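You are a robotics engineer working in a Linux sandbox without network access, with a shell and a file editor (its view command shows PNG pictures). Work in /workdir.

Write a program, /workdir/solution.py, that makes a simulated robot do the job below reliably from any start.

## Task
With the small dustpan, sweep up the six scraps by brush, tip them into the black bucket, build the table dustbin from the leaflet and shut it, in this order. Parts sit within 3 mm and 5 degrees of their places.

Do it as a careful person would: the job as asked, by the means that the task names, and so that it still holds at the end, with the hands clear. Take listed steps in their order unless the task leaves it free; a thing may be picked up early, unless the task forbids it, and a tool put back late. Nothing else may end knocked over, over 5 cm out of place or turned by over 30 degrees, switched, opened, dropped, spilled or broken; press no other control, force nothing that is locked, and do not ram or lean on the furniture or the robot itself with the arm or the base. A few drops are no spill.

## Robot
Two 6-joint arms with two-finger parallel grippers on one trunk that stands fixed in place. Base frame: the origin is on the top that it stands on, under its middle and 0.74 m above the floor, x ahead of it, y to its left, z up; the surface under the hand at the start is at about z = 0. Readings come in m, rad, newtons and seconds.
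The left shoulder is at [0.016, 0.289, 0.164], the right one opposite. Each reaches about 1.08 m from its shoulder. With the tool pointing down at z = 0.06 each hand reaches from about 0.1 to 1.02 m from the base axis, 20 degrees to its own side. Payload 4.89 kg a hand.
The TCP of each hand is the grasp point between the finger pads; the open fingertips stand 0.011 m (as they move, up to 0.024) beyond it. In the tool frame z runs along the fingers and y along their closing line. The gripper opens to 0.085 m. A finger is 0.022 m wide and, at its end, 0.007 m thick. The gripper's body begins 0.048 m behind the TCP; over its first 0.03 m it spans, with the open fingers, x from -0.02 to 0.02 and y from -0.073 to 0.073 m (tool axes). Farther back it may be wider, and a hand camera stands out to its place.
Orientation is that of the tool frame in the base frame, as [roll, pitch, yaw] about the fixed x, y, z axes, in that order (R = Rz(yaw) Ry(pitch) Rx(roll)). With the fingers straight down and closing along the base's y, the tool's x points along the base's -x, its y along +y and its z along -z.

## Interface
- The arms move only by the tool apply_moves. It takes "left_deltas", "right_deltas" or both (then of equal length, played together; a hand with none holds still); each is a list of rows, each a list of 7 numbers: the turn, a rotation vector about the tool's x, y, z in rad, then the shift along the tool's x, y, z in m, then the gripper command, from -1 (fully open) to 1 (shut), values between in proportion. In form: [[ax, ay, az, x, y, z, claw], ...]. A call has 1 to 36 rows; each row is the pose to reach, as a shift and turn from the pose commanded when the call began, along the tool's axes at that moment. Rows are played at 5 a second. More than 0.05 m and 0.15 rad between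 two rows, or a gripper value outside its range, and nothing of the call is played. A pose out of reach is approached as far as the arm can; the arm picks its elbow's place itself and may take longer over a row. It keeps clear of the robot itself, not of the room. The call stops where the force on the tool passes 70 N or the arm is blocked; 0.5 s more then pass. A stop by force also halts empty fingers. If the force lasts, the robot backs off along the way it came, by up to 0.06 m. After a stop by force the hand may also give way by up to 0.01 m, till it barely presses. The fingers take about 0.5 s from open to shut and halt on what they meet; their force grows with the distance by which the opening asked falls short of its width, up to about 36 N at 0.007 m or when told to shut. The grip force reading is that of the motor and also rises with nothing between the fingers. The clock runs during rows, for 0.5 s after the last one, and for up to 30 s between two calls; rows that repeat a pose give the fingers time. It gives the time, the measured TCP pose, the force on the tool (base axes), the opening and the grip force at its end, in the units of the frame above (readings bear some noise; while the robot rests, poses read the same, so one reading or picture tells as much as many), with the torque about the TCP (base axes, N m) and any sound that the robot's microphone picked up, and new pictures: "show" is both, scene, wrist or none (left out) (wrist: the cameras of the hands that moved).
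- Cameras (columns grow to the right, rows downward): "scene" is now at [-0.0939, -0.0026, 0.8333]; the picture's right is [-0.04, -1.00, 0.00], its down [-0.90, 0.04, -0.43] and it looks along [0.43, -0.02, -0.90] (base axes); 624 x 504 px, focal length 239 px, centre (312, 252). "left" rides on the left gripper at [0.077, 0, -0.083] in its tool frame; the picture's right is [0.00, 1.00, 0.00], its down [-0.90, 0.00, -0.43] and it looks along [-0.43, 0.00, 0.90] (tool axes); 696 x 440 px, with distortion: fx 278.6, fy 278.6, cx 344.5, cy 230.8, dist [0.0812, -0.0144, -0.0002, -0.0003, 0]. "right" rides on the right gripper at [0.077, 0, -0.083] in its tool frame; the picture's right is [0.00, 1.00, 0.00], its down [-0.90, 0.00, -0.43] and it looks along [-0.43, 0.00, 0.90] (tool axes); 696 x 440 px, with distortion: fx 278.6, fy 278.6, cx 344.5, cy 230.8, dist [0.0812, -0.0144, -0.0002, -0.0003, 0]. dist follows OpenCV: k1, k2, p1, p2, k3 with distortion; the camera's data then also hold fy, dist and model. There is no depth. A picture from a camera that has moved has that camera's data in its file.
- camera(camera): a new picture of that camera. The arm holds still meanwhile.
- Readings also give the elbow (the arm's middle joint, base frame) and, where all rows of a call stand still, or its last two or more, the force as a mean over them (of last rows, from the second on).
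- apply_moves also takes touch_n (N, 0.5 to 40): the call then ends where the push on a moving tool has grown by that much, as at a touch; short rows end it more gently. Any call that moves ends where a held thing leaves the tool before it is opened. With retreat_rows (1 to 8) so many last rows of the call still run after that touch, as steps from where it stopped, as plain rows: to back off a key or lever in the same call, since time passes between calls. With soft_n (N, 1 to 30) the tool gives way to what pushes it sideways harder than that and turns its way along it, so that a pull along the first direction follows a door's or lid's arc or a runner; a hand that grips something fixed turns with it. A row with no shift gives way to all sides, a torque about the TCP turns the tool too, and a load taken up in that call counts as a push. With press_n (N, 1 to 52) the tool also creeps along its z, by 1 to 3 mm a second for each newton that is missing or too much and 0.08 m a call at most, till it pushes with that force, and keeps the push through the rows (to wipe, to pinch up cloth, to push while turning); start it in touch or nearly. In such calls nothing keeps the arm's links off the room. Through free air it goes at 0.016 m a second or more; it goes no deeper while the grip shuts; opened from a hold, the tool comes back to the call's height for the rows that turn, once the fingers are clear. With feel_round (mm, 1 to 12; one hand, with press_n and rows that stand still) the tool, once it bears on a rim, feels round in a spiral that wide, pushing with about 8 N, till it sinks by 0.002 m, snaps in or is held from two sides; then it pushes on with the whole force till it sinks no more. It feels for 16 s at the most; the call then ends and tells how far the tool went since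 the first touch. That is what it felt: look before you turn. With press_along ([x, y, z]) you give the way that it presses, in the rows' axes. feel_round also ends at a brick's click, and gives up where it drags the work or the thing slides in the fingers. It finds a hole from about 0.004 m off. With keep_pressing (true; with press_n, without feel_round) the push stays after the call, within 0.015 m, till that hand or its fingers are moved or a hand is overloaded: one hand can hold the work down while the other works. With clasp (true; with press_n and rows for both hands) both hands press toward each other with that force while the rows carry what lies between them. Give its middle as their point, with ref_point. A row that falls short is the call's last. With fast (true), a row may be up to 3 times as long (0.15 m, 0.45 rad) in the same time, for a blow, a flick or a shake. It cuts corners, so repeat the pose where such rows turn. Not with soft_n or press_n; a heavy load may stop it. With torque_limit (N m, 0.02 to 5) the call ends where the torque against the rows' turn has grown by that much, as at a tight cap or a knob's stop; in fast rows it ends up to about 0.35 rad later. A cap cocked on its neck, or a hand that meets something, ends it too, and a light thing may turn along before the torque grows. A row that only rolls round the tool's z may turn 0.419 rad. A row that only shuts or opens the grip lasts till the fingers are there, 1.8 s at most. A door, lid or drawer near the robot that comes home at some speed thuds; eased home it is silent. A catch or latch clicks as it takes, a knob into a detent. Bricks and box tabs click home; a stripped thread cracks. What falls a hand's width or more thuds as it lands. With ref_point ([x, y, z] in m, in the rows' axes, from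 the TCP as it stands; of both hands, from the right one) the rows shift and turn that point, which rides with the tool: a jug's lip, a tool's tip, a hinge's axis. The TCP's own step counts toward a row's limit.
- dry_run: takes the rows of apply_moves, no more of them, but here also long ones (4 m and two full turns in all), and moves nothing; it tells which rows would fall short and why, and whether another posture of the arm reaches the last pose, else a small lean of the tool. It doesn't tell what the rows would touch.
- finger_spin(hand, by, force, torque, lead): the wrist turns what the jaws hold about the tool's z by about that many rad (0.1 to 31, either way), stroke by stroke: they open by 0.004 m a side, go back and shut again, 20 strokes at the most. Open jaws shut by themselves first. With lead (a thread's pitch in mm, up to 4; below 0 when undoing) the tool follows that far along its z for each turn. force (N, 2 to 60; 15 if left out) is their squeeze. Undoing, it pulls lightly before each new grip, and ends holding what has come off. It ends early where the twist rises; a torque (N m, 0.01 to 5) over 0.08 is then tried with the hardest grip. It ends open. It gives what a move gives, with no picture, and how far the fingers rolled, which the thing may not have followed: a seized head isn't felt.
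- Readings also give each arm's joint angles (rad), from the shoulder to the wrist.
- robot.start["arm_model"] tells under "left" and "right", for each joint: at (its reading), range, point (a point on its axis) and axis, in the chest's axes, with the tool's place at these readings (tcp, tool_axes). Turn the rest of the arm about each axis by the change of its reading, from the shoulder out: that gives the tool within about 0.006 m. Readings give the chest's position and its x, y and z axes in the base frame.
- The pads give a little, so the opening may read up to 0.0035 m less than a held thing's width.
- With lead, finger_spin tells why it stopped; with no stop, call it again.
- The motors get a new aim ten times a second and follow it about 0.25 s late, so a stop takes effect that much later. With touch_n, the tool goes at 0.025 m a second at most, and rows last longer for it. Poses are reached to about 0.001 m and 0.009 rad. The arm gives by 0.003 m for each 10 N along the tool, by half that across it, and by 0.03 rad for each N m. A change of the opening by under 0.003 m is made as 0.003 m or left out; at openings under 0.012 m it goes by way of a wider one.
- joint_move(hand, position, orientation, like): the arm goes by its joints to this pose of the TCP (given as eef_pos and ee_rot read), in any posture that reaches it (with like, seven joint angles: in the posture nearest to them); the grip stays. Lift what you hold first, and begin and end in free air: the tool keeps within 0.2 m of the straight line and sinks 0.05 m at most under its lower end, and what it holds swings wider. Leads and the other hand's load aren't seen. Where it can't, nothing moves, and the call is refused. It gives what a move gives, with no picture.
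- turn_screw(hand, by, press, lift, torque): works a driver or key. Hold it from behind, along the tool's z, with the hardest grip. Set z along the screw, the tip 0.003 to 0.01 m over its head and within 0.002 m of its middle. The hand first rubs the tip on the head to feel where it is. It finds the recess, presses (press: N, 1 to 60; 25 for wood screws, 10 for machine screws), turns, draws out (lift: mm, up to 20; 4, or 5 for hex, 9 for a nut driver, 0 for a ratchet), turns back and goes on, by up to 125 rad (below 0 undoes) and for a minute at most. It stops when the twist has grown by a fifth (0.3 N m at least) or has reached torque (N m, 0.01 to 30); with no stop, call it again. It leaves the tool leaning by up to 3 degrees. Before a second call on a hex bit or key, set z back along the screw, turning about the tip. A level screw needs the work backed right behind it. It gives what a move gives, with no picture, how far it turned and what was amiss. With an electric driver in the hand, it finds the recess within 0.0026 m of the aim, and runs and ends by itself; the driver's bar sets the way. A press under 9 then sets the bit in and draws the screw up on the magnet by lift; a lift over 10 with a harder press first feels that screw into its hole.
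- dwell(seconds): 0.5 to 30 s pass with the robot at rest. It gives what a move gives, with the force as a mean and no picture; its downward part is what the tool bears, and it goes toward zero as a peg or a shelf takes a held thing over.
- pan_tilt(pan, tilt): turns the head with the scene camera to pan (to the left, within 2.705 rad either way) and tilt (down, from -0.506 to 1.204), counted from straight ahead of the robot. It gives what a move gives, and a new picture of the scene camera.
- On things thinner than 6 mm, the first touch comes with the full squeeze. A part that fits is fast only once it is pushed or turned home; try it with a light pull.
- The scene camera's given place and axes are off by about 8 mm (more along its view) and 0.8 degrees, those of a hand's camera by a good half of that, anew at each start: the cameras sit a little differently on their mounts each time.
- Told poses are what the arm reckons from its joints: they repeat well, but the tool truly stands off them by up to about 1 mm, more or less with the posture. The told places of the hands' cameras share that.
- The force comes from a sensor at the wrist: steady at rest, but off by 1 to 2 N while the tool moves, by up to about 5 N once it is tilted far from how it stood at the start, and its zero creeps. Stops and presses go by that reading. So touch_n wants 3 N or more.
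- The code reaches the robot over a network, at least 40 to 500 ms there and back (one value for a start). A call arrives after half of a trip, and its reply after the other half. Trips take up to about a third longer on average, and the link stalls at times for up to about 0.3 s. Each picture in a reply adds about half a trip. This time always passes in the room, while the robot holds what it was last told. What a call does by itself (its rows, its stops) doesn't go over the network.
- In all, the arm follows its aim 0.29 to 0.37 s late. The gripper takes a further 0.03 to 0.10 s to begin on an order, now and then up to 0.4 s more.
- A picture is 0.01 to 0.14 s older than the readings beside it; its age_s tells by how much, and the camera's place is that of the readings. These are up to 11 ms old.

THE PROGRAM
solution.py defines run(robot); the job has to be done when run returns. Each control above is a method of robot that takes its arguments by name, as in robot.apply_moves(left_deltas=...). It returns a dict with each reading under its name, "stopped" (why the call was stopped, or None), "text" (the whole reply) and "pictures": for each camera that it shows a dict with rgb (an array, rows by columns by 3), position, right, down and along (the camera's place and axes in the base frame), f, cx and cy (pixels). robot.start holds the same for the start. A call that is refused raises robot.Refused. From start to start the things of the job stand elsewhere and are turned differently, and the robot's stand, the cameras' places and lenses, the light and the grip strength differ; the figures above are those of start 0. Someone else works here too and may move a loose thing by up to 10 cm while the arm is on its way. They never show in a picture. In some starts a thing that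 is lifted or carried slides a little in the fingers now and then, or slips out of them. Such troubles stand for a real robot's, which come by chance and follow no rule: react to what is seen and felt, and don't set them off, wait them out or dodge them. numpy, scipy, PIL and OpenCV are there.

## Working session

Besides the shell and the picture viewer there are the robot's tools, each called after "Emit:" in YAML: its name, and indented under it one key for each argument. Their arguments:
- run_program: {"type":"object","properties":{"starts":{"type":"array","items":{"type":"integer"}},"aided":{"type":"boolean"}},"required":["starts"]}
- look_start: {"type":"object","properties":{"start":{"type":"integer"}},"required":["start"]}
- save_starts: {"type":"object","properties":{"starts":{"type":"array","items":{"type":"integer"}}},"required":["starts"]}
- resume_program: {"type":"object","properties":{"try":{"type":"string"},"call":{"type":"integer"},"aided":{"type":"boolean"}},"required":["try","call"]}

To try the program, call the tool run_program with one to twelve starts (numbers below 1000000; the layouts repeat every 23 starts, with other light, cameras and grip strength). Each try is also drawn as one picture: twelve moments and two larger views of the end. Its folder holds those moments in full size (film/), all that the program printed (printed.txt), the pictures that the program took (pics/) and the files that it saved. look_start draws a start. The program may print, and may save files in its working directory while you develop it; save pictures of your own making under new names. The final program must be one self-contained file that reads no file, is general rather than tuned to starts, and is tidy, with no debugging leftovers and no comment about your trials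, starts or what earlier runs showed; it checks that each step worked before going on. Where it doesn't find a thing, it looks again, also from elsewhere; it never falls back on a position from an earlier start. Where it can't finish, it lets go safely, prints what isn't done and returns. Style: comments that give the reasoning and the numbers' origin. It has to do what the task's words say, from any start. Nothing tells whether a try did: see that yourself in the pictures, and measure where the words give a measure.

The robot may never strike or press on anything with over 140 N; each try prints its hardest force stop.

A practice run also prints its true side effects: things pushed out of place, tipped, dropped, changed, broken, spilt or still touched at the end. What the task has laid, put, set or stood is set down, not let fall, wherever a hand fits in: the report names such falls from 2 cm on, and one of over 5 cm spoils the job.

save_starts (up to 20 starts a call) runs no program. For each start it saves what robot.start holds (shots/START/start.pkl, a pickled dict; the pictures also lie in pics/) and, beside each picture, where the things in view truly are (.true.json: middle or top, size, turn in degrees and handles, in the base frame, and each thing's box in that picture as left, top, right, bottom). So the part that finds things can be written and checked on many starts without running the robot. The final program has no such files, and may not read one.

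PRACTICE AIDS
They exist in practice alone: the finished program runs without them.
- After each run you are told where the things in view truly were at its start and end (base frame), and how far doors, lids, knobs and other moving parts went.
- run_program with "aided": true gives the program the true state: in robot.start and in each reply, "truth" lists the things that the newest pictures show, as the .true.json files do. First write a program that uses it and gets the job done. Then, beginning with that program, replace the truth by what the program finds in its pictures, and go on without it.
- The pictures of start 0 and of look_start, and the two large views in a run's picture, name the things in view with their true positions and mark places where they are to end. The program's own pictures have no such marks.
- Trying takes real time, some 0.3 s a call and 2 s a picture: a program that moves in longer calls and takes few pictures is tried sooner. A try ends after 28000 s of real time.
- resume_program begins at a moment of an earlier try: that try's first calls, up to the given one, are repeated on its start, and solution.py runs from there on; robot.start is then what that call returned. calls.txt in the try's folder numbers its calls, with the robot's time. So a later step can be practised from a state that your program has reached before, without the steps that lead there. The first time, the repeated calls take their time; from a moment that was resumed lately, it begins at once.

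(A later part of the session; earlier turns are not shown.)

```bash
cd /workdir && cat src/60_mover.py src/30_rig.py dev/x_log.py
```

```text
# ---------------------------------------------------------------------------------------
# Finding the way.
# ---------------------------------------------------------------------------------------

# Room that is kept free. A hand at work moves slowly and has just looked; under way it lags
# and cuts corners. The robot itself refuses to bring a hand within 35 mm of its own links.
WORK, TRANSIT, ARM_ROOM, OWN_ROOM, ARMS_APART = 0.0012, 0.012, 0.008, 0.038, 0.035
WAITING = {"right": shift(0.42, -0.40, 0.38) @ DOWN, "left": shift(0.45, 0.27, 0.38) @ DOWN}
MARKS = np.array([(0, 0, 0), (0.077, 0, -0.083), (0, 0, -HAND_LENGTH)])      # the TCP, the camera and the wrist


def lean_of(poses):
    """How far a tool leans from straight down."""
    return np.arccos(np.clip(-poses[..., 2, 2], -1, 1))


class Mover(Rig):
    """Moves the arms clear of the things, of the robot and of each other."""

    def __init__(self, robot):
        super().__init__(robot)
        self.things = []
        self.barred = {hand: np.zeros((0, *MARKS.shape)) for hand in HANDS}      # the marks of poses that the robot refused

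    def others(self, *things):
        """All things but these and their riders."""
        group = [member for thing in things if thing for member in thing.group()]
        return [thing for thing in self.things if thing not in group]

    def load_points(self, hand):
        return apply(inverse(self.pose(hand)), self.load[hand].points()) if self.load[hand] else NO_LOAD

    def balls(self, hand, poses=None):
        """The figure of an arm with its present opening and load; by default, as it stands."""
        return figure(hand, self.pose(hand)[None] if poses is None else poses, self.gap(hand), self.load_points(hand))

    def slack(self, hand, poses, gaps, things, spare, load=NO_LOAD, other_arm=None):
        """By how much each tool pose (rows) keeps more than the room due, for each ball of the
        robot and each other limit (columns). The other arm counts by the balls given, or else
        by its fixed column."""
        balls = figure(hand, poses, gaps, load)
        arm, hands, loads = balls[:, ARM_BALLS], balls[:, HAND_BALLS], balls[:, LOAD_BALLS]
        if other_arm is None:
            other_arm = self.balls(OTHER[hand])[0, COLUMN]

        def room(some, within):
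            return np.minimum(distance_to(things, some[..., :3], within), some[..., 2]) - some[..., 3]

        # The balls round the gripper's body and links are rougher than those of the pads, and a load may sag.
        rough = np.minimum(HAND[:, 5] - HAND[:, 5].min(), 0.003)
        return np.column_stack([
            room(arm, 0.085) - ARM_ROOM, room(hands, 0.06) - spare - rough, room(loads, 0.03) - 1.7 * spare,
            0.1 * joints(hand, poses)[1],
            ball_gaps(hands, balls[:, LOWER_ARM]) - OWN_ROOM, ball_gaps(hands, balls[:, FOREARM_BALLS]) - 0.015,
            ball_gaps(balls[:, WRIST_BALLS], balls[:, LOWER_ARM]) - 0.02, ball_gaps(loads, balls[:, :WRIST_BALLS.start]) - 0.015,
            ball_gaps(balls[:, ARM_BALLS.start:], MAST) - 0.018, ball_gaps(balls[:, FOREARM_BALLS.stop:LOAD_BALLS.start], TRUNK),
            norm(carried(poses, MARKS)[:, None] - self.barred[hand]).max(2).min(1, initial=1.0) - 0.05,
            ball_gaps(balls[:, ARM_BALLS.start:], other_arm) - ARMS_APART])

    def route(self, hand, start, goal, gap, things, load=NO_LOAD, other_arm=None):
        """Legs that lead from start to goal, or None. The hand rises no higher than it must, so
        that a thing which slips out does not fall far."""
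        def check(poses):
            return self.slack(hand, poses, gap, things, TRANSIT, load, other_arm)

        ends = np.stack([start, goal])
        tight = check(ends)
        if self.slack(hand, ends[1:], gap, things, 0, load, other_arm).min() < -0.002:
            return None

        def free(poses):
            # Where an end is in a tight spot, the room is won back as the hand gets away from it.
            away = [0.1 * norm(poses[:, :2, 3] - end[:2, 3]) + 0.01 * norm(rotvec(inverse(end) @ poses)) for end in ends]
            due = np.minimum(np.minimum(tight[0] + away[0][:, None], tight[1] + away[1][:, None]), 0) - 0.0007
            return (check(poses) >= due).all()

        def swung(a, b):
            for winding in (0, 1, -1):
                poses = swing(hand, a, b, winding)
                if joints(hand, poses)[1].min() > min(joints(hand, ends)[1].min(), 0) - 0.02 and free(poses[::4]) and free(poses):
                    return poses
            return None

        if apart(start, goal)[0] < 0.05 and apart(start, goal)[1] < 0.3 and free(line(start, goal, 0.008)):
            return [line(start, goal)]
        tops = [[start], [goal]]
        for height in np.arange(min(start[2, 3], goal[2, 3]), 0.48, 0.03):
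            for top in tops:
                if top[-1][2, 3] < height < top[-1][2, 3] + 0.031 and free(line(top[-1], raised(top[-1], height), 0.01)):
                    top.append(raised(top[-1], height))
            a, b = tops[0][-1], tops[1][-1]
            if height < max(a[2, 3], b[2, 3]) + 1e-6 and (across := swung(a, b)) is not None:
                return [line(start, a), across, line(b, goal)]
        return self.detour(hand, tops, check, swung)

    def detour(self, hand, tops, check, swung):
        """Legs by way of a third pose, drawn at random; tops are the poses above the start and
        the goal that can be reached straight up."""
        start, goal = tops[0][0], tops[1][0]
        vias = np.array([shift(*RANDOM.uniform((0.1, -0.65, 0.2), (0.65, 0.65, 0.5)) - end[:3, 3]) @ end for end in (start, goal) * 150])
        vias[:, :3, :3] = Rotation.from_rotvec(RANDOM.uniform(-2, 2, (len(vias), 1)) * UP).as_matrix() @ vias[:, :3, :3]
        vias = vias[joints(hand, vias)[1] > 0.1]
        vias = vias[check(vias).min(1) > 0]
        for via in vias[np.argsort(norm(vias[:, :3, 3] - start[:3, 3]) + norm(vias[:, :3, 3] - goal[:3, 3]))][:25]:
            a, b = ([pose for pose in top if pose[2, 3] <= via[2, 3] or pose is top[0]][-1] for top in tops)
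            if (there := swung(a, via)) is not None and (back := swung(via, b)) is not None:
                return [line(start, a), there, back, line(b, goal)]
        return None

    def parkings(self, hand, busy):
        """Poses, the nearest first, in which this arm is clear of the things and of these balls."""
        here, side = self.pose(hand), MIRROR[hand]
        poses = [raised(here, height) for height in (0.25, 0.35)]
        for bearing, reach, height in itertools.product(np.arange(-140, 70, 20) * DEG, (0.3, 0.42, 0.55), (0.25, 0.38, 0.5)):
            place = (SHOULDER * (1, 1, 0) + (reach * math.cos(bearing), reach * math.sin(bearing), height)) * side
            if self.load[hand]:
                poses += [shift(*place) @ turn(z=yaw) @ shift(*-here[:3, 3]) @ here for yaw in (-1, 0, 1)]
            else:
                poses.append(shift(*place) @ turn(z=bearing * side[1]) @ DOWN)
        poses = np.array(poses)
        poses = poses[joints(hand, poses)[1] > 0]
        poses = poses[self.slack(hand, poses, self.gap(hand), self.others(self.load[hand]), TRANSIT, self.load_points(hand),
                                 self.balls(OTHER[hand])[0]).min(1) > 0]
        gaps = np.array([ball_gaps(balls, busy) for balls in self.balls(hand, poses)[:, ARM_BALLS.start:]])
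        # An arm that waits on its own side is least likely to be in the way again.
        cost = 0.5 * norm(poses[:, :3, 3] - here[:3, 3]) + norm(poses[:, :3, 3] - WAITING[hand][:3, 3]) - 3 * np.minimum(gaps, 0.15)
        return [poses[i] for i in np.argsort(cost) if gaps[i] > ARMS_APART]

    def in_the_way(self, hand, busy):
        return ball_gaps(self.balls(hand)[0, ARM_BALLS.start:], busy) < ARMS_APART

    def my_route(self, hand, goal, other_arm=None):
        return self.route(hand, self.pose(hand), goal, self.gap(hand), self.others(self.load[hand]), self.load_points(hand), other_arm)

    def run_legs(self, hand, legs, then=()):
        """Runs the legs and returns True, unless the robot would refuse one of their poses or of
        those that come then. Such a pose is barred from later plans."""
        if sum(map(len, [*legs, then])) > 1 and (pose := self.refused(hand, np.array([*np.concatenate(legs), *then]))) is not None:
            self.barred[hand] = np.concatenate([self.barred[hand], carried(pose[None], MARKS)])
            return False
        for leg in legs:
            if max(apart(self.pose(hand), leg[-1])) > 0.002 or len(leg) > 1:
                self.follow(hand, leg, 0.6 if self.load[hand] else 1.0)
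        return True

    def make_way(self, hand, busy):
        """Legs that take this arm out of the space of these balls: each way that there is."""
        if not self.in_the_way(hand, busy):
            yield [self.pose(hand)[None]]
        for pose in self.parkings(hand, busy)[:5]:
            if legs := self.my_route(hand, pose, self.balls(OTHER[hand])[0]):
                yield legs

    def plan(self, hand, goal, work):
        """Legs on which the other arm makes way, and legs for this hand to its goal; or None.
        Best is if the other arm is clear of the shortest route, and not only of the work."""
        other = OTHER[hand]
        if legs := self.my_route(hand, goal):
            for aside in self.make_way(other, np.concatenate([work, thinned(self.balls(hand, np.concatenate(legs)))])):
                return aside, legs
            for aside in itertools.islice(self.make_way(other, work), 3):
                if legs := self.my_route(hand, goal, self.balls(other, aside[-1][-1:])[0]):
                    return aside, legs
        return None

    def travel(self, hand, goal, then=(), sight=np.zeros((0, 4), "f4"), other_stays=False):
        """Takes a hand to a pose. The other arm first makes way, also for the poses that this
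        hand takes then and for the balls round a line of sight, unless it is to stay."""
        for _ in range(4):
            if other_stays:
                plan = [], self.my_route(hand, goal, self.balls(OTHER[hand])[0])
            else:
                work = np.concatenate([thinned(self.balls(hand, np.array([goal, *then]))), sight])
                plan = self.plan(hand, goal, work)
                if not plan and self.my_route(hand, goal):
                    # The arms may hem each other in, so that this one has to withdraw to its own side first.
                    middle = np.array([(x, 0.1 * MIRROR[hand][1], z, 0.2) for x in (0.1, 0.3, 0.5) for z in (0, 0.25, 0.5)], "f4")
                    self.run_legs(hand, next(self.make_way(hand, middle), []))
                    plan = self.plan(hand, goal, work)
            if not plan or not plan[1]:
                break
            if self.run_legs(OTHER[hand], plan[0]) and self.run_legs(hand, plan[1], then):
                return
        raise NoWay(f"the {hand} hand finds no way to {goal[:3, 3].round(2)}")


def thinned(balls):
    """One list of the balls of several figures, with one ball left of all that nearly coincide."""
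    balls = balls[:, ARM_BALLS.start:].reshape(-1, 4)
    balls = balls[np.argsort(-balls[:, 3], kind="stable")]
    return balls[np.unique(np.rint(balls[:, :3] / 0.02), axis=0, return_index=True)[1]] + np.float32((0, 0, 0, 0.008))


# ---------------------------------------------------------------------------------------
# Driving the robot.
# ---------------------------------------------------------------------------------------

class Rig:
    """Moves the hands to poses in the base frame. Rows count from the pose commanded last,
    which is not told; the measured pose stands in for it, so that errors do not add up."""

    def __init__(self, robot):
        self.robot, self.reading = robot, robot.start
        self.claw = {hand: -1.0 for hand in HANDS}
        self.load = {hand: None for hand in HANDS}      # the thing that a hand holds
        self.hold = {hand: None for hand in HANDS}      # its pose in the tool frame
        self.heard = ""

    def pose(self, hand):
        pose = shift(*self.reading[hand + "_eef_pos"])
        pose[:3, :3] = Rotation.from_euler("xyz", self.reading[hand + "_ee_rot"]).as_matrix()
        return pose

    def gap(self, hand):
        return min(max(self.reading[hand + "_finger_gap"], 0.0), FULL_GAP)

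    def rows(self, hand, steps):
        return np.column_stack([rotvec(steps), steps[:, :3, 3], np.full(len(steps), self.claw[hand])])

    def refused(self, hand, path):
        """The first pose of a path at which the robot would stop, to keep clear of itself; or None."""
        poses = path[np.unique(np.linspace(0, len(path) - 1, 36).round().astype(int))]
        rows = self.rows(hand, inverse(self.pose(hand)) @ poses)
        # A dry run takes turns as they are written, so they must count on beyond half a turn.
        for before, row in itertools.pairwise(rows):
            if norm(row[:3] - before[:3]) > math.pi:
                row[:3] *= 1 - 2 * math.pi / norm(row[:3])
        try:
            found = re.search(r"row (\d+): the arm would meet", self.robot.dry_run(**{hand + "_deltas": rows.tolist()})["text"])
        except self.robot.Refused:      # too long a path to be judged
            return None
        return poses[int(found[1]) - 1] if found else None

    def send(self, steps, **options):
        """One call, with the steps that each hand is to make. Returns why it stopped, or None."""
        options.update({hand + "_deltas": self.rows(hand, poses).tolist() for hand, poses in steps.items()})
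        try:
            self.reading = self.robot.apply_moves(**options)
        except self.robot.Refused as refusal:
            raise Trouble(f"a move was refused: {refusal}") from refusal
        self.heard += " " + (self.reading.get("heard") or "")
        for hand, thing in self.load.items():
            if thing:
                thing.put(self.pose(hand) @ self.hold[hand])
        return self.reading["stopped"]

    def play(self, hand, poses, **options):
        """Plays one row a pose. Returns whether that ended at a touch which was felt for."""
        start = self.pose(hand)
        for first in range(0, len(poses), 36):
            rows = np.array(poses[first:first + 36])
            stopped = self.send({hand: inverse(start) @ rows}, **options)
            if stopped and "as much as was asked" in stopped:
                return True
            if stopped:
                raise Trouble(f"the {hand} hand {stopped}")
            # Poses are reached to 0.009 rad, which skews the far end of a long call by some mm.
            distance, angle = apart(self.pose(hand), rows[-1])
            if distance > 0.012 or angle > 0.05:
                raise Trouble(f"the {hand} hand fell {distance:.3f} m and {angle:.2f} rad short")
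            start = rows[-1]
        return False

    def follow(self, hand, path, pace=1.0):
        """Runs along a path at this share of the top speed (a row may be 0.05 m and 0.15 rad),
        with a soft start and stop. The last pose is repeated, since the arm lags by 0.37 s."""
        path = np.concatenate([self.pose(hand)[None], path])
        steps = inverse(path[:-1]) @ path[1:]
        cost = np.maximum(norm(steps[:, :3, 3]) / 0.047, norm(rotvec(steps)) / 0.14) / pace
        clock = np.concatenate([[0], np.cumsum(cost + 1e-9)])
        count = math.ceil(clock[-1]) + (2 if clock[-1] > 1.5 else 0)
        speed = np.minimum(1, np.minimum(np.arange(1, count + 1), np.arange(count, 0, -1)) / 2.5)
        rows = []
        for at in np.cumsum(speed) / speed.sum() * clock[-1]:
            i = min(np.searchsorted(clock, at, side="right") - 1, len(steps) - 1)
            part = (at - clock[i]) / (clock[i + 1] - clock[i])
            rows.append(path[i] @ nudge(part * np.concatenate([steps[i, :3, 3], rotvec(steps[i])])))
        self.play(hand, rows + rows[-1:])

    def glide(self, hand, goal, pace=0.4):
        self.follow(hand, line(self.pose(hand), goal), pace)

    def feel(self, hand, goal, step=0.004, force=4.0):
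        """Goes straight toward a pose and tells whether it touched something on the way. A stop
        comes 0.25 s late, so the last 5 mm, where a touch is likeliest, go in rows of 1 mm."""
        start = self.pose(hand)
        way = goal[:3, 3] - start[:3, 3]
        near = shift(*-way * min(0.005 / (norm(way) + 1e-9), 1)) @ goal
        return self.play(hand, np.concatenate([line(start, near, step), line(near, goal, MM)]), touch_n=force)

    def grip(self, hand, gap):
        """Asks for this opening, 0 being the hardest grip, and returns the one reached."""
        claw = float(np.clip(1 - 2 * gap / FULL_GAP, -1, 1))
        if claw != self.claw[hand]:
            self.claw[hand] = claw
            self.send({hand: np.tile(np.eye(4), (3, 1, 1))})
        return self.gap(hand)


# ---- development wrapper: logging, snapshots, resume ----
import time as _time, pickle as _pickle, os as _os, traceback as _tb, json as _json
_LOG=open('log.txt','w',buffering=1); _S=dict(calls=0,depth=0,t=0.0,truth={},t0=_time.time(),pics=0)
def L(*a): print(f"[{_S['calls']:4d} {_S['t']:5.0f}]"+' '*_S['depth'],*a,file=_LOG)
_print=print
def print(*a,**k):
    if 'file' not in k: L('PRINT',*a)
    if 'file' in k or not str(a[0]).startswith('Trouble'): _print(*a,**k)
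class _Proxy:
    def __init__(s,r): s.r=r; s.start=r.start; s.Refused=r.Refused
    def __getattr__(s,n):
        f=getattr(s.r,n)
        def g(**k):
            if _S['t']>_S.get('cap',1e9): _S['cap']=1e9; raise Stuck('TIME CAP')
            _S['calls']+=1; out=f(**k)
            if n=='dry_run':
                if 'would' in out['text']: L('DRY',out['text'][:230].replace('\n',' '))
                return out
            pass; _S['t']=out.get('t',_S['t']) or _S['t']
            if n=='camera':
                _S['pics']+=1
                _S['truth']=out.get('truth') or []
            if out.get('stopped') and 'as much as was asked' not in out['stopped']: L('STOPPED',out['stopped'][:200])
            _S['text']=out.get('text',''); _S['last']=k
            if out.get('heard'): L('HEARD',out['heard'])
            if 'press_n' in k: L('press',k['press_n'],*[f"{h} z{out[h+'_eef_pos'][2]:.4f} F{np.round(out[h+'_force'],0)}" for h in HANDS])
            return out
        return g
_TN={'bin plinth':'plinth','bin shell':'shell','black bucket':'bucket','liner hoop':'hoop','lid collar':'collar','small dustpan':'pan','hand brush':'brush','small bag roll':'roll','charcoal pod':'pod','brush comb':'comb','brush hook':'hook','label clip':'label'}
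def P(p): return f"({p[0,3]*1000:.1f} {p[1,3]*1000:.1f} {p[2,3]*1000:.1f} y{yaw_of(p)/DEG:.0f} t{tilt_of(p)/DEG:.1f})"
def _true(thing):
    c=[t for t in _S['truth'] if _TN.get(t['name'])==thing.name]
    if not c: return ''
    pts=np.concatenate([apply(t.pose,t.shape.skin) for t in (thing.group() if thing.name=='collar' else [thing])])
    t=min(c,key=lambda t:norm(np.array(t['centre'])-thing.middle()))
    return f" | true-mid {np.round((np.array(t['centre'])-thing.middle())*1000,0)} y{t['yaw']} t{t['tilt']}"
def _d(a):
    if isinstance(a,Thing): return a.name
    if isinstance(a,Way): return f"<{a.hand} w{a.grasp.width*1000:.0f} c{a.cost:.2f} at{np.round(a.grasp.pose[:3,3]*1000)} lean{lean_of(a.track.poses[-1]@a.grasp.pose)/DEG:.0f}>"
    if isinstance(a,Track): return 'to'+P(a.poses[-1])
    if isinstance(a,np.ndarray): return P(a) if a.shape==(4,4) else str(np.round(a,3)) if a.size<5 else ''
    if isinstance(a,(str,int,float,bool,np.bool_)): return str(round(a,3) if isinstance(a,float) else a)
    return ''
def _wrap(cls,name,after=None,quiet=False):
    f=getattr(cls,name)
    def g(self,*a,**k):
        if not quiet: L(name,*filter(None,map(_d,a))); _S['depth']+=1
        try: r=f(self,*a,**k)
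        except Exception as e:
            if not getattr(e,'logged',0): e.logged=1; L('RAISE',type(e).__name__,e,'in',name); 'short' in str(e) and L('TEXT',[l[:200] for l in _S['text'].split('\n') if 'row' in l or 'reach' in l],*[f"{h} {P(self.pose(h))} q{np.round(self.reading[h+'_joint angles'],2)}" for h in HANDS])
            raise
        finally:
            if not quiet: _S['depth']-=1
        if after: after(self,r,*a)
        return r
    setattr(cls,name,g)
_fit=fit; _last=[0,0]
def fit(*a,**k):
    r=_fit(*a,**k); _last[:]=r; _fits.append(r); return r
_locate=locate
def locate(t,c,o):
    r=_locate(t,c,o); L('locate',t.name,np.round(r,2),P(t.pose),_true(t)); return r
_fu=Watcher.follow_up
def _follow_up(self,t,views,doubt,frame=None,**k):
    b=t.pose.copy(); m=t.middle(); r=_fu(self,t,views,doubt,frame,**k)
    L(f"fu {t.name} pic{_S['pics']} {'' if r else 'NOT '}{_last[0]:.2f}/{_last[1]} d{np.round((t.middle()-m)*1000,1)} {apart(b,t.pose)[1]/DEG:.1f}deg",P(t.pose),_true(t)); return r
Watcher.follow_up=_follow_up
for _n in 'survey find inspect lose scan'.split(): _wrap(Watcher,_n)
for _n in 'pick put bring put_aside put_back'.split(): _wrap(Handler,_n)
for _n in 'set_up brush_in tip'.split(): _wrap(Sweeper,_n)
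for _n in 'seat press shut_lid'.split(): _wrap(Builder,_n)
_wrap(Sweeper,'stroke',lambda s,r,*a:L('stroke',r),True)
_LK=[]; _look=Watcher.look
def _look2(self,hand):
    things=[(t.name,t.pose.copy(),[self.things.index(r) for r in t.riders]) for t in self.things]
    v=_look(self,hand); _LK.append(dict(pic=_S['pics'],hand=hand,camera=v.camera,fingers=v.fingers[0].pose,gap=self.gap(hand),body=v.body,lens=v.lens,bend=v.bend,things=things,
        load=self.things.index(self.load[hand]) if self.load[hand] else None,truth=_S['truth'],sum=int(v.rgb.sum())))
    with open('looks.pkl','ab') as f: _pickle.dump(_LK.pop(),f)
    return v
Watcher.look=_look2
_FL=[]
def _floor(s,r,h,view):
    if s.load[h].name=='pan': _FL.append((_S['pics'],*floor_of(s.load[h],view))); _pickle.dump(_FL,open('floors.pkl','wb'))
_cl=Handler.check_load; _fits=[]
def _check_load(s,h,view):
    del _fits[:]; t=s.load[h]; g=s.gripped[h]
    try: _cl(s,h,view)
    finally:
        d=s.hold[h]@inverse(g); m=apply(g,t.shape.middle)
        L(f"hold {t.name} pic{_S['pics']}",*[f'{a:.2f}/{b}' for a,b in _fits],'SLID' if s.gripped[h] is not g else '',f"d{np.round((apply(d,m)-m)*1000,1)} r{np.round(rotvec(d)/DEG,1)}",P(t.pose),_true(t))
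    _floor(s,None,h,view)
Handler.check_load=_check_load
_wrap(Sweeper,'look_for_scraps',lambda s,r,*a:L('scraps pic',_S['pics'],[tuple(int(v) for v in np.round(apply(inverse(a[2].pose) if len(a)>2 else np.eye(4),x.pose[:3,3])[:2]*1000)) for x in s.scraps()]),True)
_wrap(Builder,'choose_site',lambda s,r,*a:L('site',P(r[0]),[t.name for t in r[1]]),True)
_wrap(Rig,'feel',lambda s,r,h,goal,*a:L('feel',h,r,'left',np.round(((goal-s.pose(h))@(s.hold[h] if s.load[h] else np.eye(4)))[:3,3]*1000,1),'F',np.round(s.reading[h+'_force'],0)),True)
_wrap(Rig,'grip',lambda s,r,h,gap:gap==0 and s.grasp is not None and L('grip',h,round(r*1000,1)),True)
_wrap(Mover,'travel',None,True)
_SH={'leaflet':LEAFLET,'table':TABLE,'lid':LID,'scrap':SCRAP}
def _snap(job,step):
    T=job.things; ix=lambda ts:[T.index(t) for t in ts]
    tw=lambda t:(t.name,t.pose)
    _pickle.dump(dict(step=step,calls=_S['calls'],pics=_S['pics'],things=[(t.name,t.pose,t.loose,ix(t.riders)) for t in T],mount=job.mount,mount_error=job.mount_error,claw=job.claw,
        missing=ix(job.missing),inspected=ix(job.inspected),homes=[(T.index(t),p) for t,p in job.homes.items()],reserved={k:[tw(t) for t in v] for k,v in job.reserved.items() if isinstance(k,str)}),open(f'snap{step}.pkl','wb'))
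def _restore(job,path):
    d=_pickle.load(open(path,'rb'))
    mk=lambda n,p:Thing(n,_SH[n] if n in _SH else KINDS[n].shape if n in KINDS else Shape([Prism(200,180,0,150)]),p)
    T=job.things=[mk(n,p) for n,p,_,_ in d['things']]
    for t,(_,_,loose,r) in zip(T,d['things']): t.loose=loose; t.riders=[T[i] for i in r]
    job.table=job.named('table'); job.mount,job.mount_error,job.claw=d['mount'],d['mount_error'],d['claw']
    job.missing=[T[i] for i in d['missing']]; job.inspected=[T[i] for i in d['inspected']]; job.homes={T[i]:p for i,p in d['homes']}
    job.reserved={k:[mk(*t) for t in v] for k,v in d['reserved'].items()}; _S['calls']=d['calls']; _S['pics']=d['pics']
    return d['step']
def run(robot):
    cfg=_json.load(open('/workdir/dev/cfg.json')); px=_Proxy(robot)
    if robot.start['t']>0: cfg=cfg.get('resume',cfg)
    _S['cap']=robot.start['t']+cfg.get('cap',2600)
    if robot.start['t']>0:
        px.start=dict(robot.start,pictures={h:dict(position=[0,0,0],right=[1,0,0],down=[0,1,0],along=[0,0,1]) for h in HANDS})
    job=Builder(px); first=_restore(job,cfg['snap']) if cfg.get('snap') else 0
    if cfg.get('exp'):
        try: exec(open(cfg['exp']).read(),dict(globals(),job=job,cfg=cfg))
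        except Exception: L(_tb.format_exc())
        if not cfg.get('go'): return
    try:
        for i,(what,step) in enumerate(steps_of(job).items()):
            if i<first or i in cfg.get('skip',[]): continue
            if i>cfg.get('last',99): break
            if i: _snap(job,i)
            L(f'==== {i} {what} (real {_time.time()-_S["t0"]:.0f}s)'); step()
    except (Trouble,Stuck) as e: print('Stopped:',e)
    except Exception: L(_tb.format_exc()); print('CRASH')
    job.stand_clear(); L(f'END real {_time.time()-_S["t0"]:.0f}s cpu {_time.process_time():.0f} rss {__import__("resource").getrusage(0).ru_maxrss//1000}')
```

```bash
cd /workdir && cat src/50_sight.py src/20_body.py
```

```text
# ---------------------------------------------------------------------------------------
# Things and pictures.
# ---------------------------------------------------------------------------------------

class Thing:
    """A shape at a pose. Riders are the things that move with it."""

    def __init__(self, name, shape, pose=None):
        self.name, self.shape, self.pose = name, shape, pose
        self.riders = []
        self.loose = name in KINDS      # it lies about and may be moved, by the robot or by someone else

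    def group(self):
        return [self] + [thing for rider in self.riders for thing in rider.group()]

    def move(self, motion):
        for thing in self.group():
            thing.pose = motion @ thing.pose

    def put(self, pose):
        if self.pose is None:
            self.pose = np.eye(4)
        self.move(pose @ inverse(self.pose))

    def middle(self):
        return apply(self.pose, self.shape.middle)

    def lowest(self):
        return apply(self.pose, self.shape.skin)[:, 2].min()

    def twin(self, pose=None):
        """A copy without riders, which stays where it is put."""
        return Thing(self.name, self.shape, (self.pose if pose is None else pose).copy())

    def points(self):
        """Points about 10 mm apart all over the thing and its riders."""
        points = np.concatenate([apply(thing.pose, thing.shape.skin) for thing in self.group()])
        own = apply(inverse(self.pose), points)
        return points[np.unique(np.rint(own / 0.008), axis=0, return_index=True)[1]]

    def distance(self, points):
        return self.shape.distance(apply(inverse(self.pose), points))

    def room(self, points):
        """How far points lie, seen from above, from the box round the thing."""
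        corners = apply(self.pose, self.shape.skin)[:, :2] @ turn(z=yaw_of(self.pose))[:2, :2]
        middle, half = (corners.max(0) + corners.min(0)) / 2, np.ptp(corners, axis=0) / 2
        return outside(*np.moveaxis(np.abs(points[..., :2] @ turn(z=yaw_of(self.pose))[:2, :2] - middle) - half, -1, 0))


def distance_to(things, points, within):
    """Distance of points (..., xyz) from the nearest thing, exact up to the given distance."""
    flat_points = points.reshape(-1, 3)
    least = np.full(len(flat_points), within, "f4")
    for thing in things:
        local = (flat_points - thing.pose[:3, 3]) @ thing.pose[:3, :3]
        near = np.flatnonzero(((local > thing.shape.low - within) & (local < thing.shape.high + within)).all(1))
        if len(near):
            least[near] = np.minimum(least[near], thing.shape.distance(local[near]))
    return least.reshape(points.shape[:-1])


def hidden(points, eye, things):
    """Which of the points the things hide from an eye; found by stepping along the rays."""
    length = norm(eye - points)
    rays = (eye - points) / length[:, None]
    result = np.zeros(len(points), bool)
    for thing in things:
        along = dot(thing.middle() - points, rays)
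        chord = np.sqrt(np.maximum(thing.shape.radius ** 2 - dot(thing.middle() - points, thing.middle() - points) + along ** 2, 0))
        at, end = np.maximum(along - chord, 1.2 * MM), np.minimum(along + chord, length)
        start, way = apply(inverse(thing.pose), points), rays @ thing.pose[:3, :3]
        for count in range(30):
            live = np.flatnonzero((at < end) & ~result)
            if not len(live):
                break
            gap = thing.shape.distance(start[live] + at[live, None] * way[live])
            result[live] = gap < -0.05 * MM
            at[live] += np.maximum(gap, min(0.6 + 0.3 * count, 2.5) * MM)
    return result


def shaded(points, eye, balls):
    """Which of the points the balls (x, y, z, radius) hide from an eye."""
    length, centres = norm(points - eye)[:, None], balls[:, :3] - eye
    along = (points - eye) @ centres.T / length
    return ((dot(centres, centres) - along ** 2 < balls[:, 3] ** 2) & (along > 0) & (along < length)).any(1)


class View:
    """A picture with its camera (x right, y down, z along), the fingers in front of it and the
    balls (x, y, z, radius) round the rest of the robot."""

    def __init__(self, picture, camera, fingers, body):
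        self.rgb, self.camera, self.fingers, self.body = picture["rgb"], camera, [fingers], body
        self.lens = np.array([[picture["f"], 0, picture["cx"]], [0, picture.get("fy", picture["f"]), picture["cy"]], [0, 0, 1]])
        self.bend = np.array(picture.get("dist", [0.0] * 5), float)

    def tones(self):
        """Brightness and two colour axes as logarithms, so that shade changes only the first."""
        red, green, blue = cv2.split(np.log(cv2.GaussianBlur(self.rgb.astype("f4"), (0, 0), 0.7) + 12))
        return cv2.merge([(red + 2 * green + blue) / 4, red - green, (red + green) / 2 - blue])

    def free(self):
        """The pixels that the fingers leave free, with 8 px to spare."""
        coarse = np.stack(np.meshgrid(*(np.arange(2, size, 4) for size in self.rgb.shape[1::-1])), -1)
        far = apply(self.camera, 0.25 * self.rays(coarse))
        covered = hidden(far, self.camera[:3, 3], self.fingers).reshape(coarse.shape[:2]).astype("u1")
        return 1 - cv2.resize(cv2.dilate(covered, np.ones((5, 5))), self.rgb.shape[1::-1])

    def bare(self):
        """The free pixels that show no other part of the robot either."""
        coarse = np.stack(np.meshgrid(*(np.arange(2, size, 4) for size in self.rgb.shape[1::-1])), -1)
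        covered = shaded(apply(self.camera, self.rays(coarse)), self.camera[:3, 3], self.body + (0, 0, 0, 0.012))
        return self.free * (1 - cv2.resize(covered.reshape(coarse.shape[:2]).astype("u1"), self.rgb.shape[1::-1]))

    def table_tint(self):
        """Most of what lies before the robot at table height is bare table."""
        pixels = self.pixels(np.mgrid[0:0.6:0.01, -0.62:0.62:0.01, 0:1].T.reshape(-1, 3))
        columns, rows = pixels[self.inside(pixels)].astype(int).T
        return np.median(self.tones[rows, columns, 1:][self.bare[rows, columns] > 0], 0)

    def pixels(self, points):
        """Where points show; those behind the camera get a place far outside the picture."""
        x, y, z = np.moveaxis((points - self.camera[:3, 3]) @ self.camera[:3, :3], -1, 0)
        x, y = x / np.maximum(z, 1e-4), y / np.maximum(z, 1e-4)
        k1, k2, p1, p2 = self.bend[:4]
        r2 = np.minimum(x * x + y * y, 3)
        gain = 1 + k1 * r2 + k2 * r2 * r2
        bent = np.stack([x * gain + 2 * p1 * x * y + p2 * (r2 + 2 * x * x), y * gain + p1 * (r2 + 2 * y * y) + 2 * p2 * x * y], -1)
        return np.where(z[..., None] > 0.01, bent * np.diag(self.lens)[:2] + self.lens[:2, 2], -1e4)

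    def inside(self, pixels, border=4):
        return ((pixels > border) & (pixels < np.array(self.rgb.shape[1::-1]) - 1 - border)).all(-1)

    def rays(self, pixels):
        """Unit directions, in the camera's frame, through these pixels."""
        plane = cv2.undistortPoints(np.asarray(pixels, float).reshape(-1, 1, 2), self.lens, self.bend)[:, 0]
        rays = np.column_stack([plane, np.ones(len(plane))])
        return rays / norm(rays)[:, None]

    def edges(self, group, others):
        """The points and directions of the group's edges that this view can see."""
        eye, points, tangents = self.camera[:3, 3], [], []
        for thing in group:
            point, normal = apply(thing.pose, thing.shape.points), thing.shape.normals @ thing.pose[:3, :3].T
            tangent = thing.shape.tangents @ thing.pose[:3, :3].T
            across = np.cross(tangent, eye - point)
            # A rounded corner makes an edge only where the ray grazes it (its lines are 8 degrees apart).
            keep = np.abs(dot(normal, eye - point)) < math.sin(4 * DEG) * norm(across)
            keep &= self.inside(self.pixels(point)) & (norm(across) > 0.25 * norm(eye - point))
            points.append(point[keep])
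            tangents.append(tangent[keep])
        points, tangents = np.concatenate(points), np.concatenate(tangents)
        seen = ~hidden(points, eye, group + [thing for thing in others if thing not in group] + self.fingers)
        seen &= ~shaded(points, eye, self.body)
        return points[seen], tangents[seen]


def sample(image, pixels, order=cv2.INTER_LINEAR):
    return cv2.remap(image, pixels.astype("f4"), None, order, borderMode=cv2.BORDER_REPLICATE)


PROFILE_STEP = 0.5    # pixels between the samples across an edge
FAINT_EDGE = 0.025    # the change of tone a pixel that counts half: some four times the grain


def edge_profiles(view, points, tangents, frame, reach):
    """For each edge point: the picture's edges across it, as weighted peaks, and how many
    pixels the point goes across its edge with each of the frame's six motions."""
    pixels = view.pixels(points)
    along = view.pixels(points + 1e-4 * tangents) - pixels
    along /= norm(along)[:, None] + 1e-12
    across = along[:, ::-1] * [1, -1]
    slope = np.stack([dot(view.pixels(points + 1e-4 * axis) - pixels, across) / 1e-4 for axis in frame[:3, :3].T], 1)
    levers = np.hstack([slope, np.cross(apply(inverse(frame), points), slope)])
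    offsets = np.arange(-reach - 2, reach + 3) * PROFILE_STEP
    spots = pixels[:, None] + offsets[:, None] * across[:, None]
    tones = sum(sample(view.tones, spots + side * along[:, None], cv2.INTER_CUBIC) for side in (-1.2, 0, 1.2)) / 3
    change = norm(tones[:, 2:] - tones[:, :-2])
    before, here, after = change[:, :-2], change[:, 1:-1], change[:, 2:]
    weights = np.where((here > before) & (here >= after), here ** 2 / (here ** 2 + FAINT_EDGE ** 2), 0)
    places = offsets[2:-2] + PROFILE_STEP * np.clip((after - before) / (2 * (2 * here - before - after) + 1e-9), -0.5, 0.5)
    return weights, places, levers


def best_motion(weights, places, levers, doubt, search):
    """The motion, in units of doubt, that lays the most edge points on edges of the picture:
    first by drawing many and narrowing down on the best, then by least squares."""
    levers, reach, rows = levers * doubt, weights.shape[1] // 2, np.arange(len(weights))
    motion, scatter = np.zeros(6), np.eye(6)
    for _ in range(6 if search else 0):
        blur = np.clip(0.3 * np.sqrt(np.mean(dot(levers @ scatter, levers @ scatter))), 0.6, 3.0)
        bell = -0.5 * (np.arange(-int(4 * blur), int(4 * blur) + 1)[None] * PROFILE_STEP / blur) ** 2
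        worth = np.exp(ndimage.grey_dilation(np.log(weights + 1e-3), structure=bell, mode="nearest"))
        worth -= worth.mean(1, keepdims=True)
        worth[:, [0, -1]] = 0
        drawn = motion + RANDOM.standard_normal((400, 6)) @ scatter.T
        drawn[0] = motion
        some = rows[::1 + len(rows) // 500]
        column = np.clip(np.rint(drawn @ levers[some].T / PROFILE_STEP).astype(int) + reach, 0, 2 * reach)
        order = np.argsort(0.003 * dot(drawn, drawn) - worth[some, column].mean(1))
        motion, elite = drawn[order[0]], drawn[order[:30]] - drawn[order[0]]
        scatter = np.linalg.cholesky(elite.T @ elite / len(elite) + 1e-6 * np.eye(6))
    for blur in (1.0, 0.8, 0.7, 0.6, 0.6):
        misses = places - (levers @ motion)[:, None]
        support = weights * np.exp(-0.5 * (misses / blur) ** 2)
        nearest = support.argmax(1)
        weight, miss = support[rows, nearest], misses[rows, nearest]
        # Neighbouring points err alike, so that ten of them count as one reading good to 0.5 px.
        normal = 0.4 * levers.T @ (weight[:, None] * levers) + np.eye(6)
        motion = motion + np.linalg.solve(normal, 0.4 * levers.T @ (weight * miss) - motion)
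    return motion * doubt, weight


def fit(thing, views, others, doubt, frame=None, rounds=3):
    """Moves a thing, with its riders, to where its edges lie on those of the pictures. The doubt
    tells how far off it may be along and about the frame's axes (upright at its middle, if
    none is given). Returns the share of its visible edges that were met, and their count."""
    frame = shift(*thing.middle()) if frame is None else frame
    doubt, share, count = np.array(doubt, float), 0.0, 0
    for number in range(rounds):
        seen = [(view, *view.edges(thing.group(), others)) for view in views]
        seen = [entry for entry in seen if len(entry[1]) > 5]
        if not seen:
            return 0.0, 0
        nearest = min(norm(view.camera[:3, 3] - points).min() for view, points, _ in seen)
        swing_px = 280 / nearest * (doubt[:3].max() + thing.shape.radius * doubt[3:].max())
        reach = int(np.clip(2 * swing_px, 4, 40) / PROFILE_STEP)
        found = [edge_profiles(view, points, tangents, frame, reach) for view, points, tangents in seen]
        motion, weight = best_motion(*(np.concatenate(part) for part in zip(*found)), doubt, search=number < 2)
        thing.move(frame @ nudge(motion) @ inverse(frame))
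        frame = frame @ nudge(motion)
        doubt, share, count = doubt * 0.4, weight.mean(), len(weight)
    return share, count


# ---------------------------------------------------------------------------------------
# The robot's body. The link lengths are those of robot.start["arm_model"]; the left arm is
# the mirror image of the right one. The robot keeps clear only of itself, so the arms are
# modelled as chains of balls to keep them off the room and the things.
# ---------------------------------------------------------------------------------------

MIRROR = {"left": np.array([1.0, -1.0, 1.0]), "right": np.ones(3)}
SHOULDER = np.array([0.06, -0.42, 0.1638])
UPPER_ARM, FOREARM, SIDE_STEP, WRIST_LINK, HAND_LENGTH = 0.425, 0.392, 0.134, 0.1, 0.242
# Joint ranges less a reserve. The elbow is stopped by the upper arm at 2.78 rad, and both it
# and the fifth joint are kept off their stretched positions, where the arm is hard to steer.
JOINT_LOW = np.array([-2.9, -1.55, 0.45, -1.05, 0.35, -2.98])
JOINT_HIGH = np.array([2.9, 1.85, 2.75, 4.65, 2.79, 2.98])
FULL_GAP = 0.085
UP = np.array([0.0, 0.0, 1.0])


def tip_reach(gap):
    """How far the fingertips stand beyond the TCP. The fingers swing on 57 mm links, from
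    11 mm when open to 24 mm when shut."""
    return np.sqrt(0.0571 ** 2 - (gap / 2 - 0.0049) ** 2) - 0.0325


def joints(hand, poses):
    """Joint angles for tool poses (elbow up), and how far each lies inside the ranges."""
    x, z = poses[:, :3, 0] * MIRROR[hand], poses[:, :3, 2] * MIRROR[hand]
    wrist = poses[:, :3, 3] * MIRROR[hand] - HAND_LENGTH * z - SHOULDER
    radius = np.maximum(np.hypot(wrist[:, 0], wrist[:, 1]), SIDE_STEP)
    q1 = np.arctan2(wrist[:, 1], wrist[:, 0]) - np.arcsin(SIDE_STEP / radius)
    ahead = np.stack([np.cos(q1), np.sin(q1), 0 * q1], 1)
    inward = np.cross(UP, ahead)
    link = np.cross(z, inward)
    q5 = np.arctan2(norm(link), dot(z, inward))
    link /= norm(link)[:, None] + 1e-12
    out, high = dot(wrist - WRIST_LINK * link, ahead), (wrist - WRIST_LINK * link)[:, 2]
    cosine = (out ** 2 + high ** 2 - UPPER_ARM ** 2 - FOREARM ** 2) / (2 * UPPER_ARM * FOREARM)
    q3 = np.arccos(np.clip(cosine, -1, 1))
    q2 = np.arctan2(out, high) - np.arctan2(FOREARM * np.sin(q3), UPPER_ARM + FOREARM * np.cos(q3))
    q4 = q2 + q3 + np.arctan2(link[:, 2], dot(link, ahead))
    q6 = np.arctan2(-dot(x, np.cross(z, link)), -dot(x, link))
    angles = np.stack([q1, q2, q3, q4, q5, q6], 1)
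    reserve = np.minimum(angles - JOINT_LOW, JOINT_HIGH - angles).min(1)
    return angles, np.minimum(reserve, 10 * (radius - SIDE_STEP - 0.015))


def arm_balls(hand, poses, angles):
    """Centres (pose, ball, xyz) and radii of the balls round the arm's links, base first."""
    q1, q2, q3 = angles[:, :1], angles[:, 1:2], angles[:, 2:3]
    ahead = np.concatenate([np.cos(q1), np.sin(q1), 0 * q1], 1)
    inward = np.cross(UP, ahead)
    shoulder = SHOULDER + 0 * ahead
    elbow = shoulder + UPPER_ARM * (np.sin(q2) * ahead + np.cos(q2) * UP)
    joint4 = elbow + FOREARM * (np.sin(q2 + q3) * ahead + np.cos(q2 + q3) * UP)
    z = poses[:, :3, 2] * MIRROR[hand]
    wrist = poses[:, :3, 3] * MIRROR[hand] - HAND_LENGTH * z
    links = ((shoulder - 0.15 * UP, shoulder + 0.02 * UP, 0.064, 4),
             (shoulder + 0.05 * inward, shoulder + 0.158 * inward, 0.06, 5),
             (shoulder + 0.138 * inward, elbow + 0.138 * inward, 0.053, 11),
             (elbow + 0.02 * inward, elbow + 0.147 * inward, 0.058, 4),
             (elbow + 0.007 * inward, joint4 + 0.007 * inward, 0.042, 10),
             (joint4 - 0.013 * inward, joint4 + 0.127 * inward, 0.043, 4),
             (joint4 + SIDE_STEP * inward, wrist, 0.043, 3),
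             (wrist - 0.02 * z, wrist + 0.13 * z, 0.043, 6))
    centres = [a[:, None] + (b - a)[:, None] * np.linspace(0, 1, n)[:, None] for a, b, _, n in links]
    radii = np.concatenate([np.full(n, radius) for _, _, radius, n in links])
    return np.concatenate(centres, 1) * MIRROR[hand], radii


def finger_balls(side):
    """Rows as in HAND for one finger: its pad, 22 mm wide and 7 mm thick, and the links behind
    the pad, which bulge outward."""
    pad = [(x, 0.0035, 1, -back, 1, 0.0038) for back in (0.0035, 0.009, 0.015) for x in (-0.008, -0.003, 0.003, 0.008)]
    links = [(0.0055, 0.006, 1, -0.024, 1, 0.006), (0.0055, 0.007, 1, -0.034, 1, 0.007), (0.010, 0.009, 1, -0.046, 1, 0.009),
             (0.007, 0.023, 1, -0.052, 1, 0.009), (0.007, 0.043, 0.4, -0.062, 0.5, 0.012), (0.007, 0.054, 0, -0.102, 1.5, 0.014)]
    return np.concatenate([pad, links, np.array(links) * (-1, 1, 1, 1, 1, 1)]) * (1, side, side, 1, 1, 1)


# Balls round the gripper's body, its camera and its fingers, in the tool frame. A row holds x,
# y and its growth with half the gap, z and its growth with the fingertips' reach, and the radius.
HAND = np.concatenate([[(0, 0, 0, -0.098, 0, 0.036), (0, 0.026, 0, -0.088, 0, 0.024), (0, -0.026, 0, -0.088, 0, 0.024),
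                        (0.077, 0, 0, -0.095, 0, 0.026), (0.05, 0, 0, -0.112, 0, 0.022)], finger_balls(-1), finger_balls(1)])
NO_LOAD = np.zeros((0, 3))


def hand_balls(gaps):
    """The centres (gap, ball, xyz) of the hand's balls in the tool frame."""
    gaps = np.reshape(gaps, (-1, 1))
    return np.stack([HAND[:, 0] + 0 * gaps, HAND[:, 1] + HAND[:, 2] * gaps / 2, HAND[:, 3] + HAND[:, 4] * tip_reach(gaps)], -1)


def carried(poses, points):
    """Where points of the tool frame are (pose, point, xyz) at these poses."""
    return points @ poses[:, :3, :3].transpose(0, 2, 1) + poses[:, None, :3, 3]


def figure(hand, poses, gaps, load=NO_LOAD):
    """An arm with its hand and the points of its load, as balls (pose, ball, x y z radius)."""
    arm, radii = arm_balls(hand, poses, joints(hand, poses)[0])
    centres = np.concatenate([arm, carried(poses, hand_balls(gaps)), carried(poses, load)], 1)
    radii = np.concatenate([radii, HAND[:, 5], np.zeros(len(load))])
    return np.dstack([centres, np.broadcast_to(radii, centres.shape[:2])]).astype("f4")


# The parts of a figure.
COLUMN, LOWER_ARM, FOREARM_BALLS, WRIST_BALLS = slice(0, 4), slice(0, 20), slice(24, 31), slice(38, 47)
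ARM_BALLS, HAND_BALLS, LOAD_BALLS = slice(4, 47), slice(47, 47 + len(HAND)), slice(47 + len(HAND), None)
# The camera mast: its foot at the origin, and the pole 0.1 m behind that.
MAST = np.array([(0, 0, 0.01, 0.052), (0, 0, 0.05, 0.05), (-0.05, 0, 0.07, 0.035)]
                + [(-0.1, 0, z, 0.028) for z in np.arange(0.08, 0.85, 0.04)], "f4")
# The space round the mast, up to the chest and along the pole, from which the robot keeps its hands.
TRUNK = np.concatenate([[(-0.03, 0, z, 0.05) for z in (0.07, 0.115, 0.16)], MAST[3:] + (0, 0, 0, 0.047)]).astype("f4")


def from_feet(points):
    """How far points lie, seen from above, from the feet of the arms and of the mast."""
    feet = ((0.06, 0.42, 0.076), (0.06, -0.42, 0.076), (0, 0, 0.052))
    return np.min([norm(points[..., :2] - (x, y)) - radius for x, y, radius in feet], 0)


def ball_gaps(a, b):
    """For each pose the least gap between two sets of balls; either may be the same for all poses."""
    p, q = a[..., :3], b[..., :3]
    square = dot(p, p)[..., :, None] + dot(q, q)[..., None, :] - 2 * p @ np.swapaxes(q, -1, -2)
    return (np.sqrt(np.maximum(square, 0)) - a[..., :, None, 3] - b[..., None, :, 3]).min((-1, -2), initial=1.0)


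def swing(hand, a, b, winding=0):
    """Poses from a (left out) to b, along which the base joint turns one way only, so that
    the low shoulder sweeps no farther than it does at the ends. The tool turns about the
    vertical (winding adds full turns to that), which keeps a level load level."""
    ends = np.stack([a, b])
    q1 = joints(hand, ends)[0][:, 0]
    wrist = (ends[:, :3, 3] - HAND_LENGTH * ends[:, :3, 2]) * MIRROR[hand] - SHOULDER
    out = np.sqrt(np.maximum(dot(wrist[:, :2], wrist[:, :2]) - SIDE_STEP ** 2, 0))
    yaw = yaw_of(b @ inverse(a)) + 2 * math.pi * winding
    lean = rotvec(inverse(a) @ turn(z=-yaw) @ b)
    way = math.hypot(np.ptp(q1) * (out.max() + 0.1), norm(wrist[1] - wrist[0])) + HAND_LENGTH * norm(lean)
    count = max(2, math.ceil(max(way / 0.02, math.hypot(yaw, norm(lean)) / 0.05)))
    part = np.arange(1, count + 1) / count
    q, r, high = (v[0] + part * (v[1] - v[0]) for v in (q1, out, wrist[:, 2]))
    centre = np.stack([r * np.cos(q) - SIDE_STEP * np.sin(q), r * np.sin(q) + SIDE_STEP * np.cos(q), high], 1)
    poses = np.tile(np.eye(4), (count, 1, 1))
    poses[:, :3, :3] = (Rotation.from_rotvec(part[:, None] * yaw * UP).as_matrix() @ a[:3, :3]
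                        @ Rotation.from_rotvec(part[:, None] * lean).as_matrix())
    poses[:, :3, 3] = (centre + SHOULDER) * MIRROR[hand] + HAND_LENGTH * poses[:, :3, 2]
    poses[-1] = b
    return poses
```

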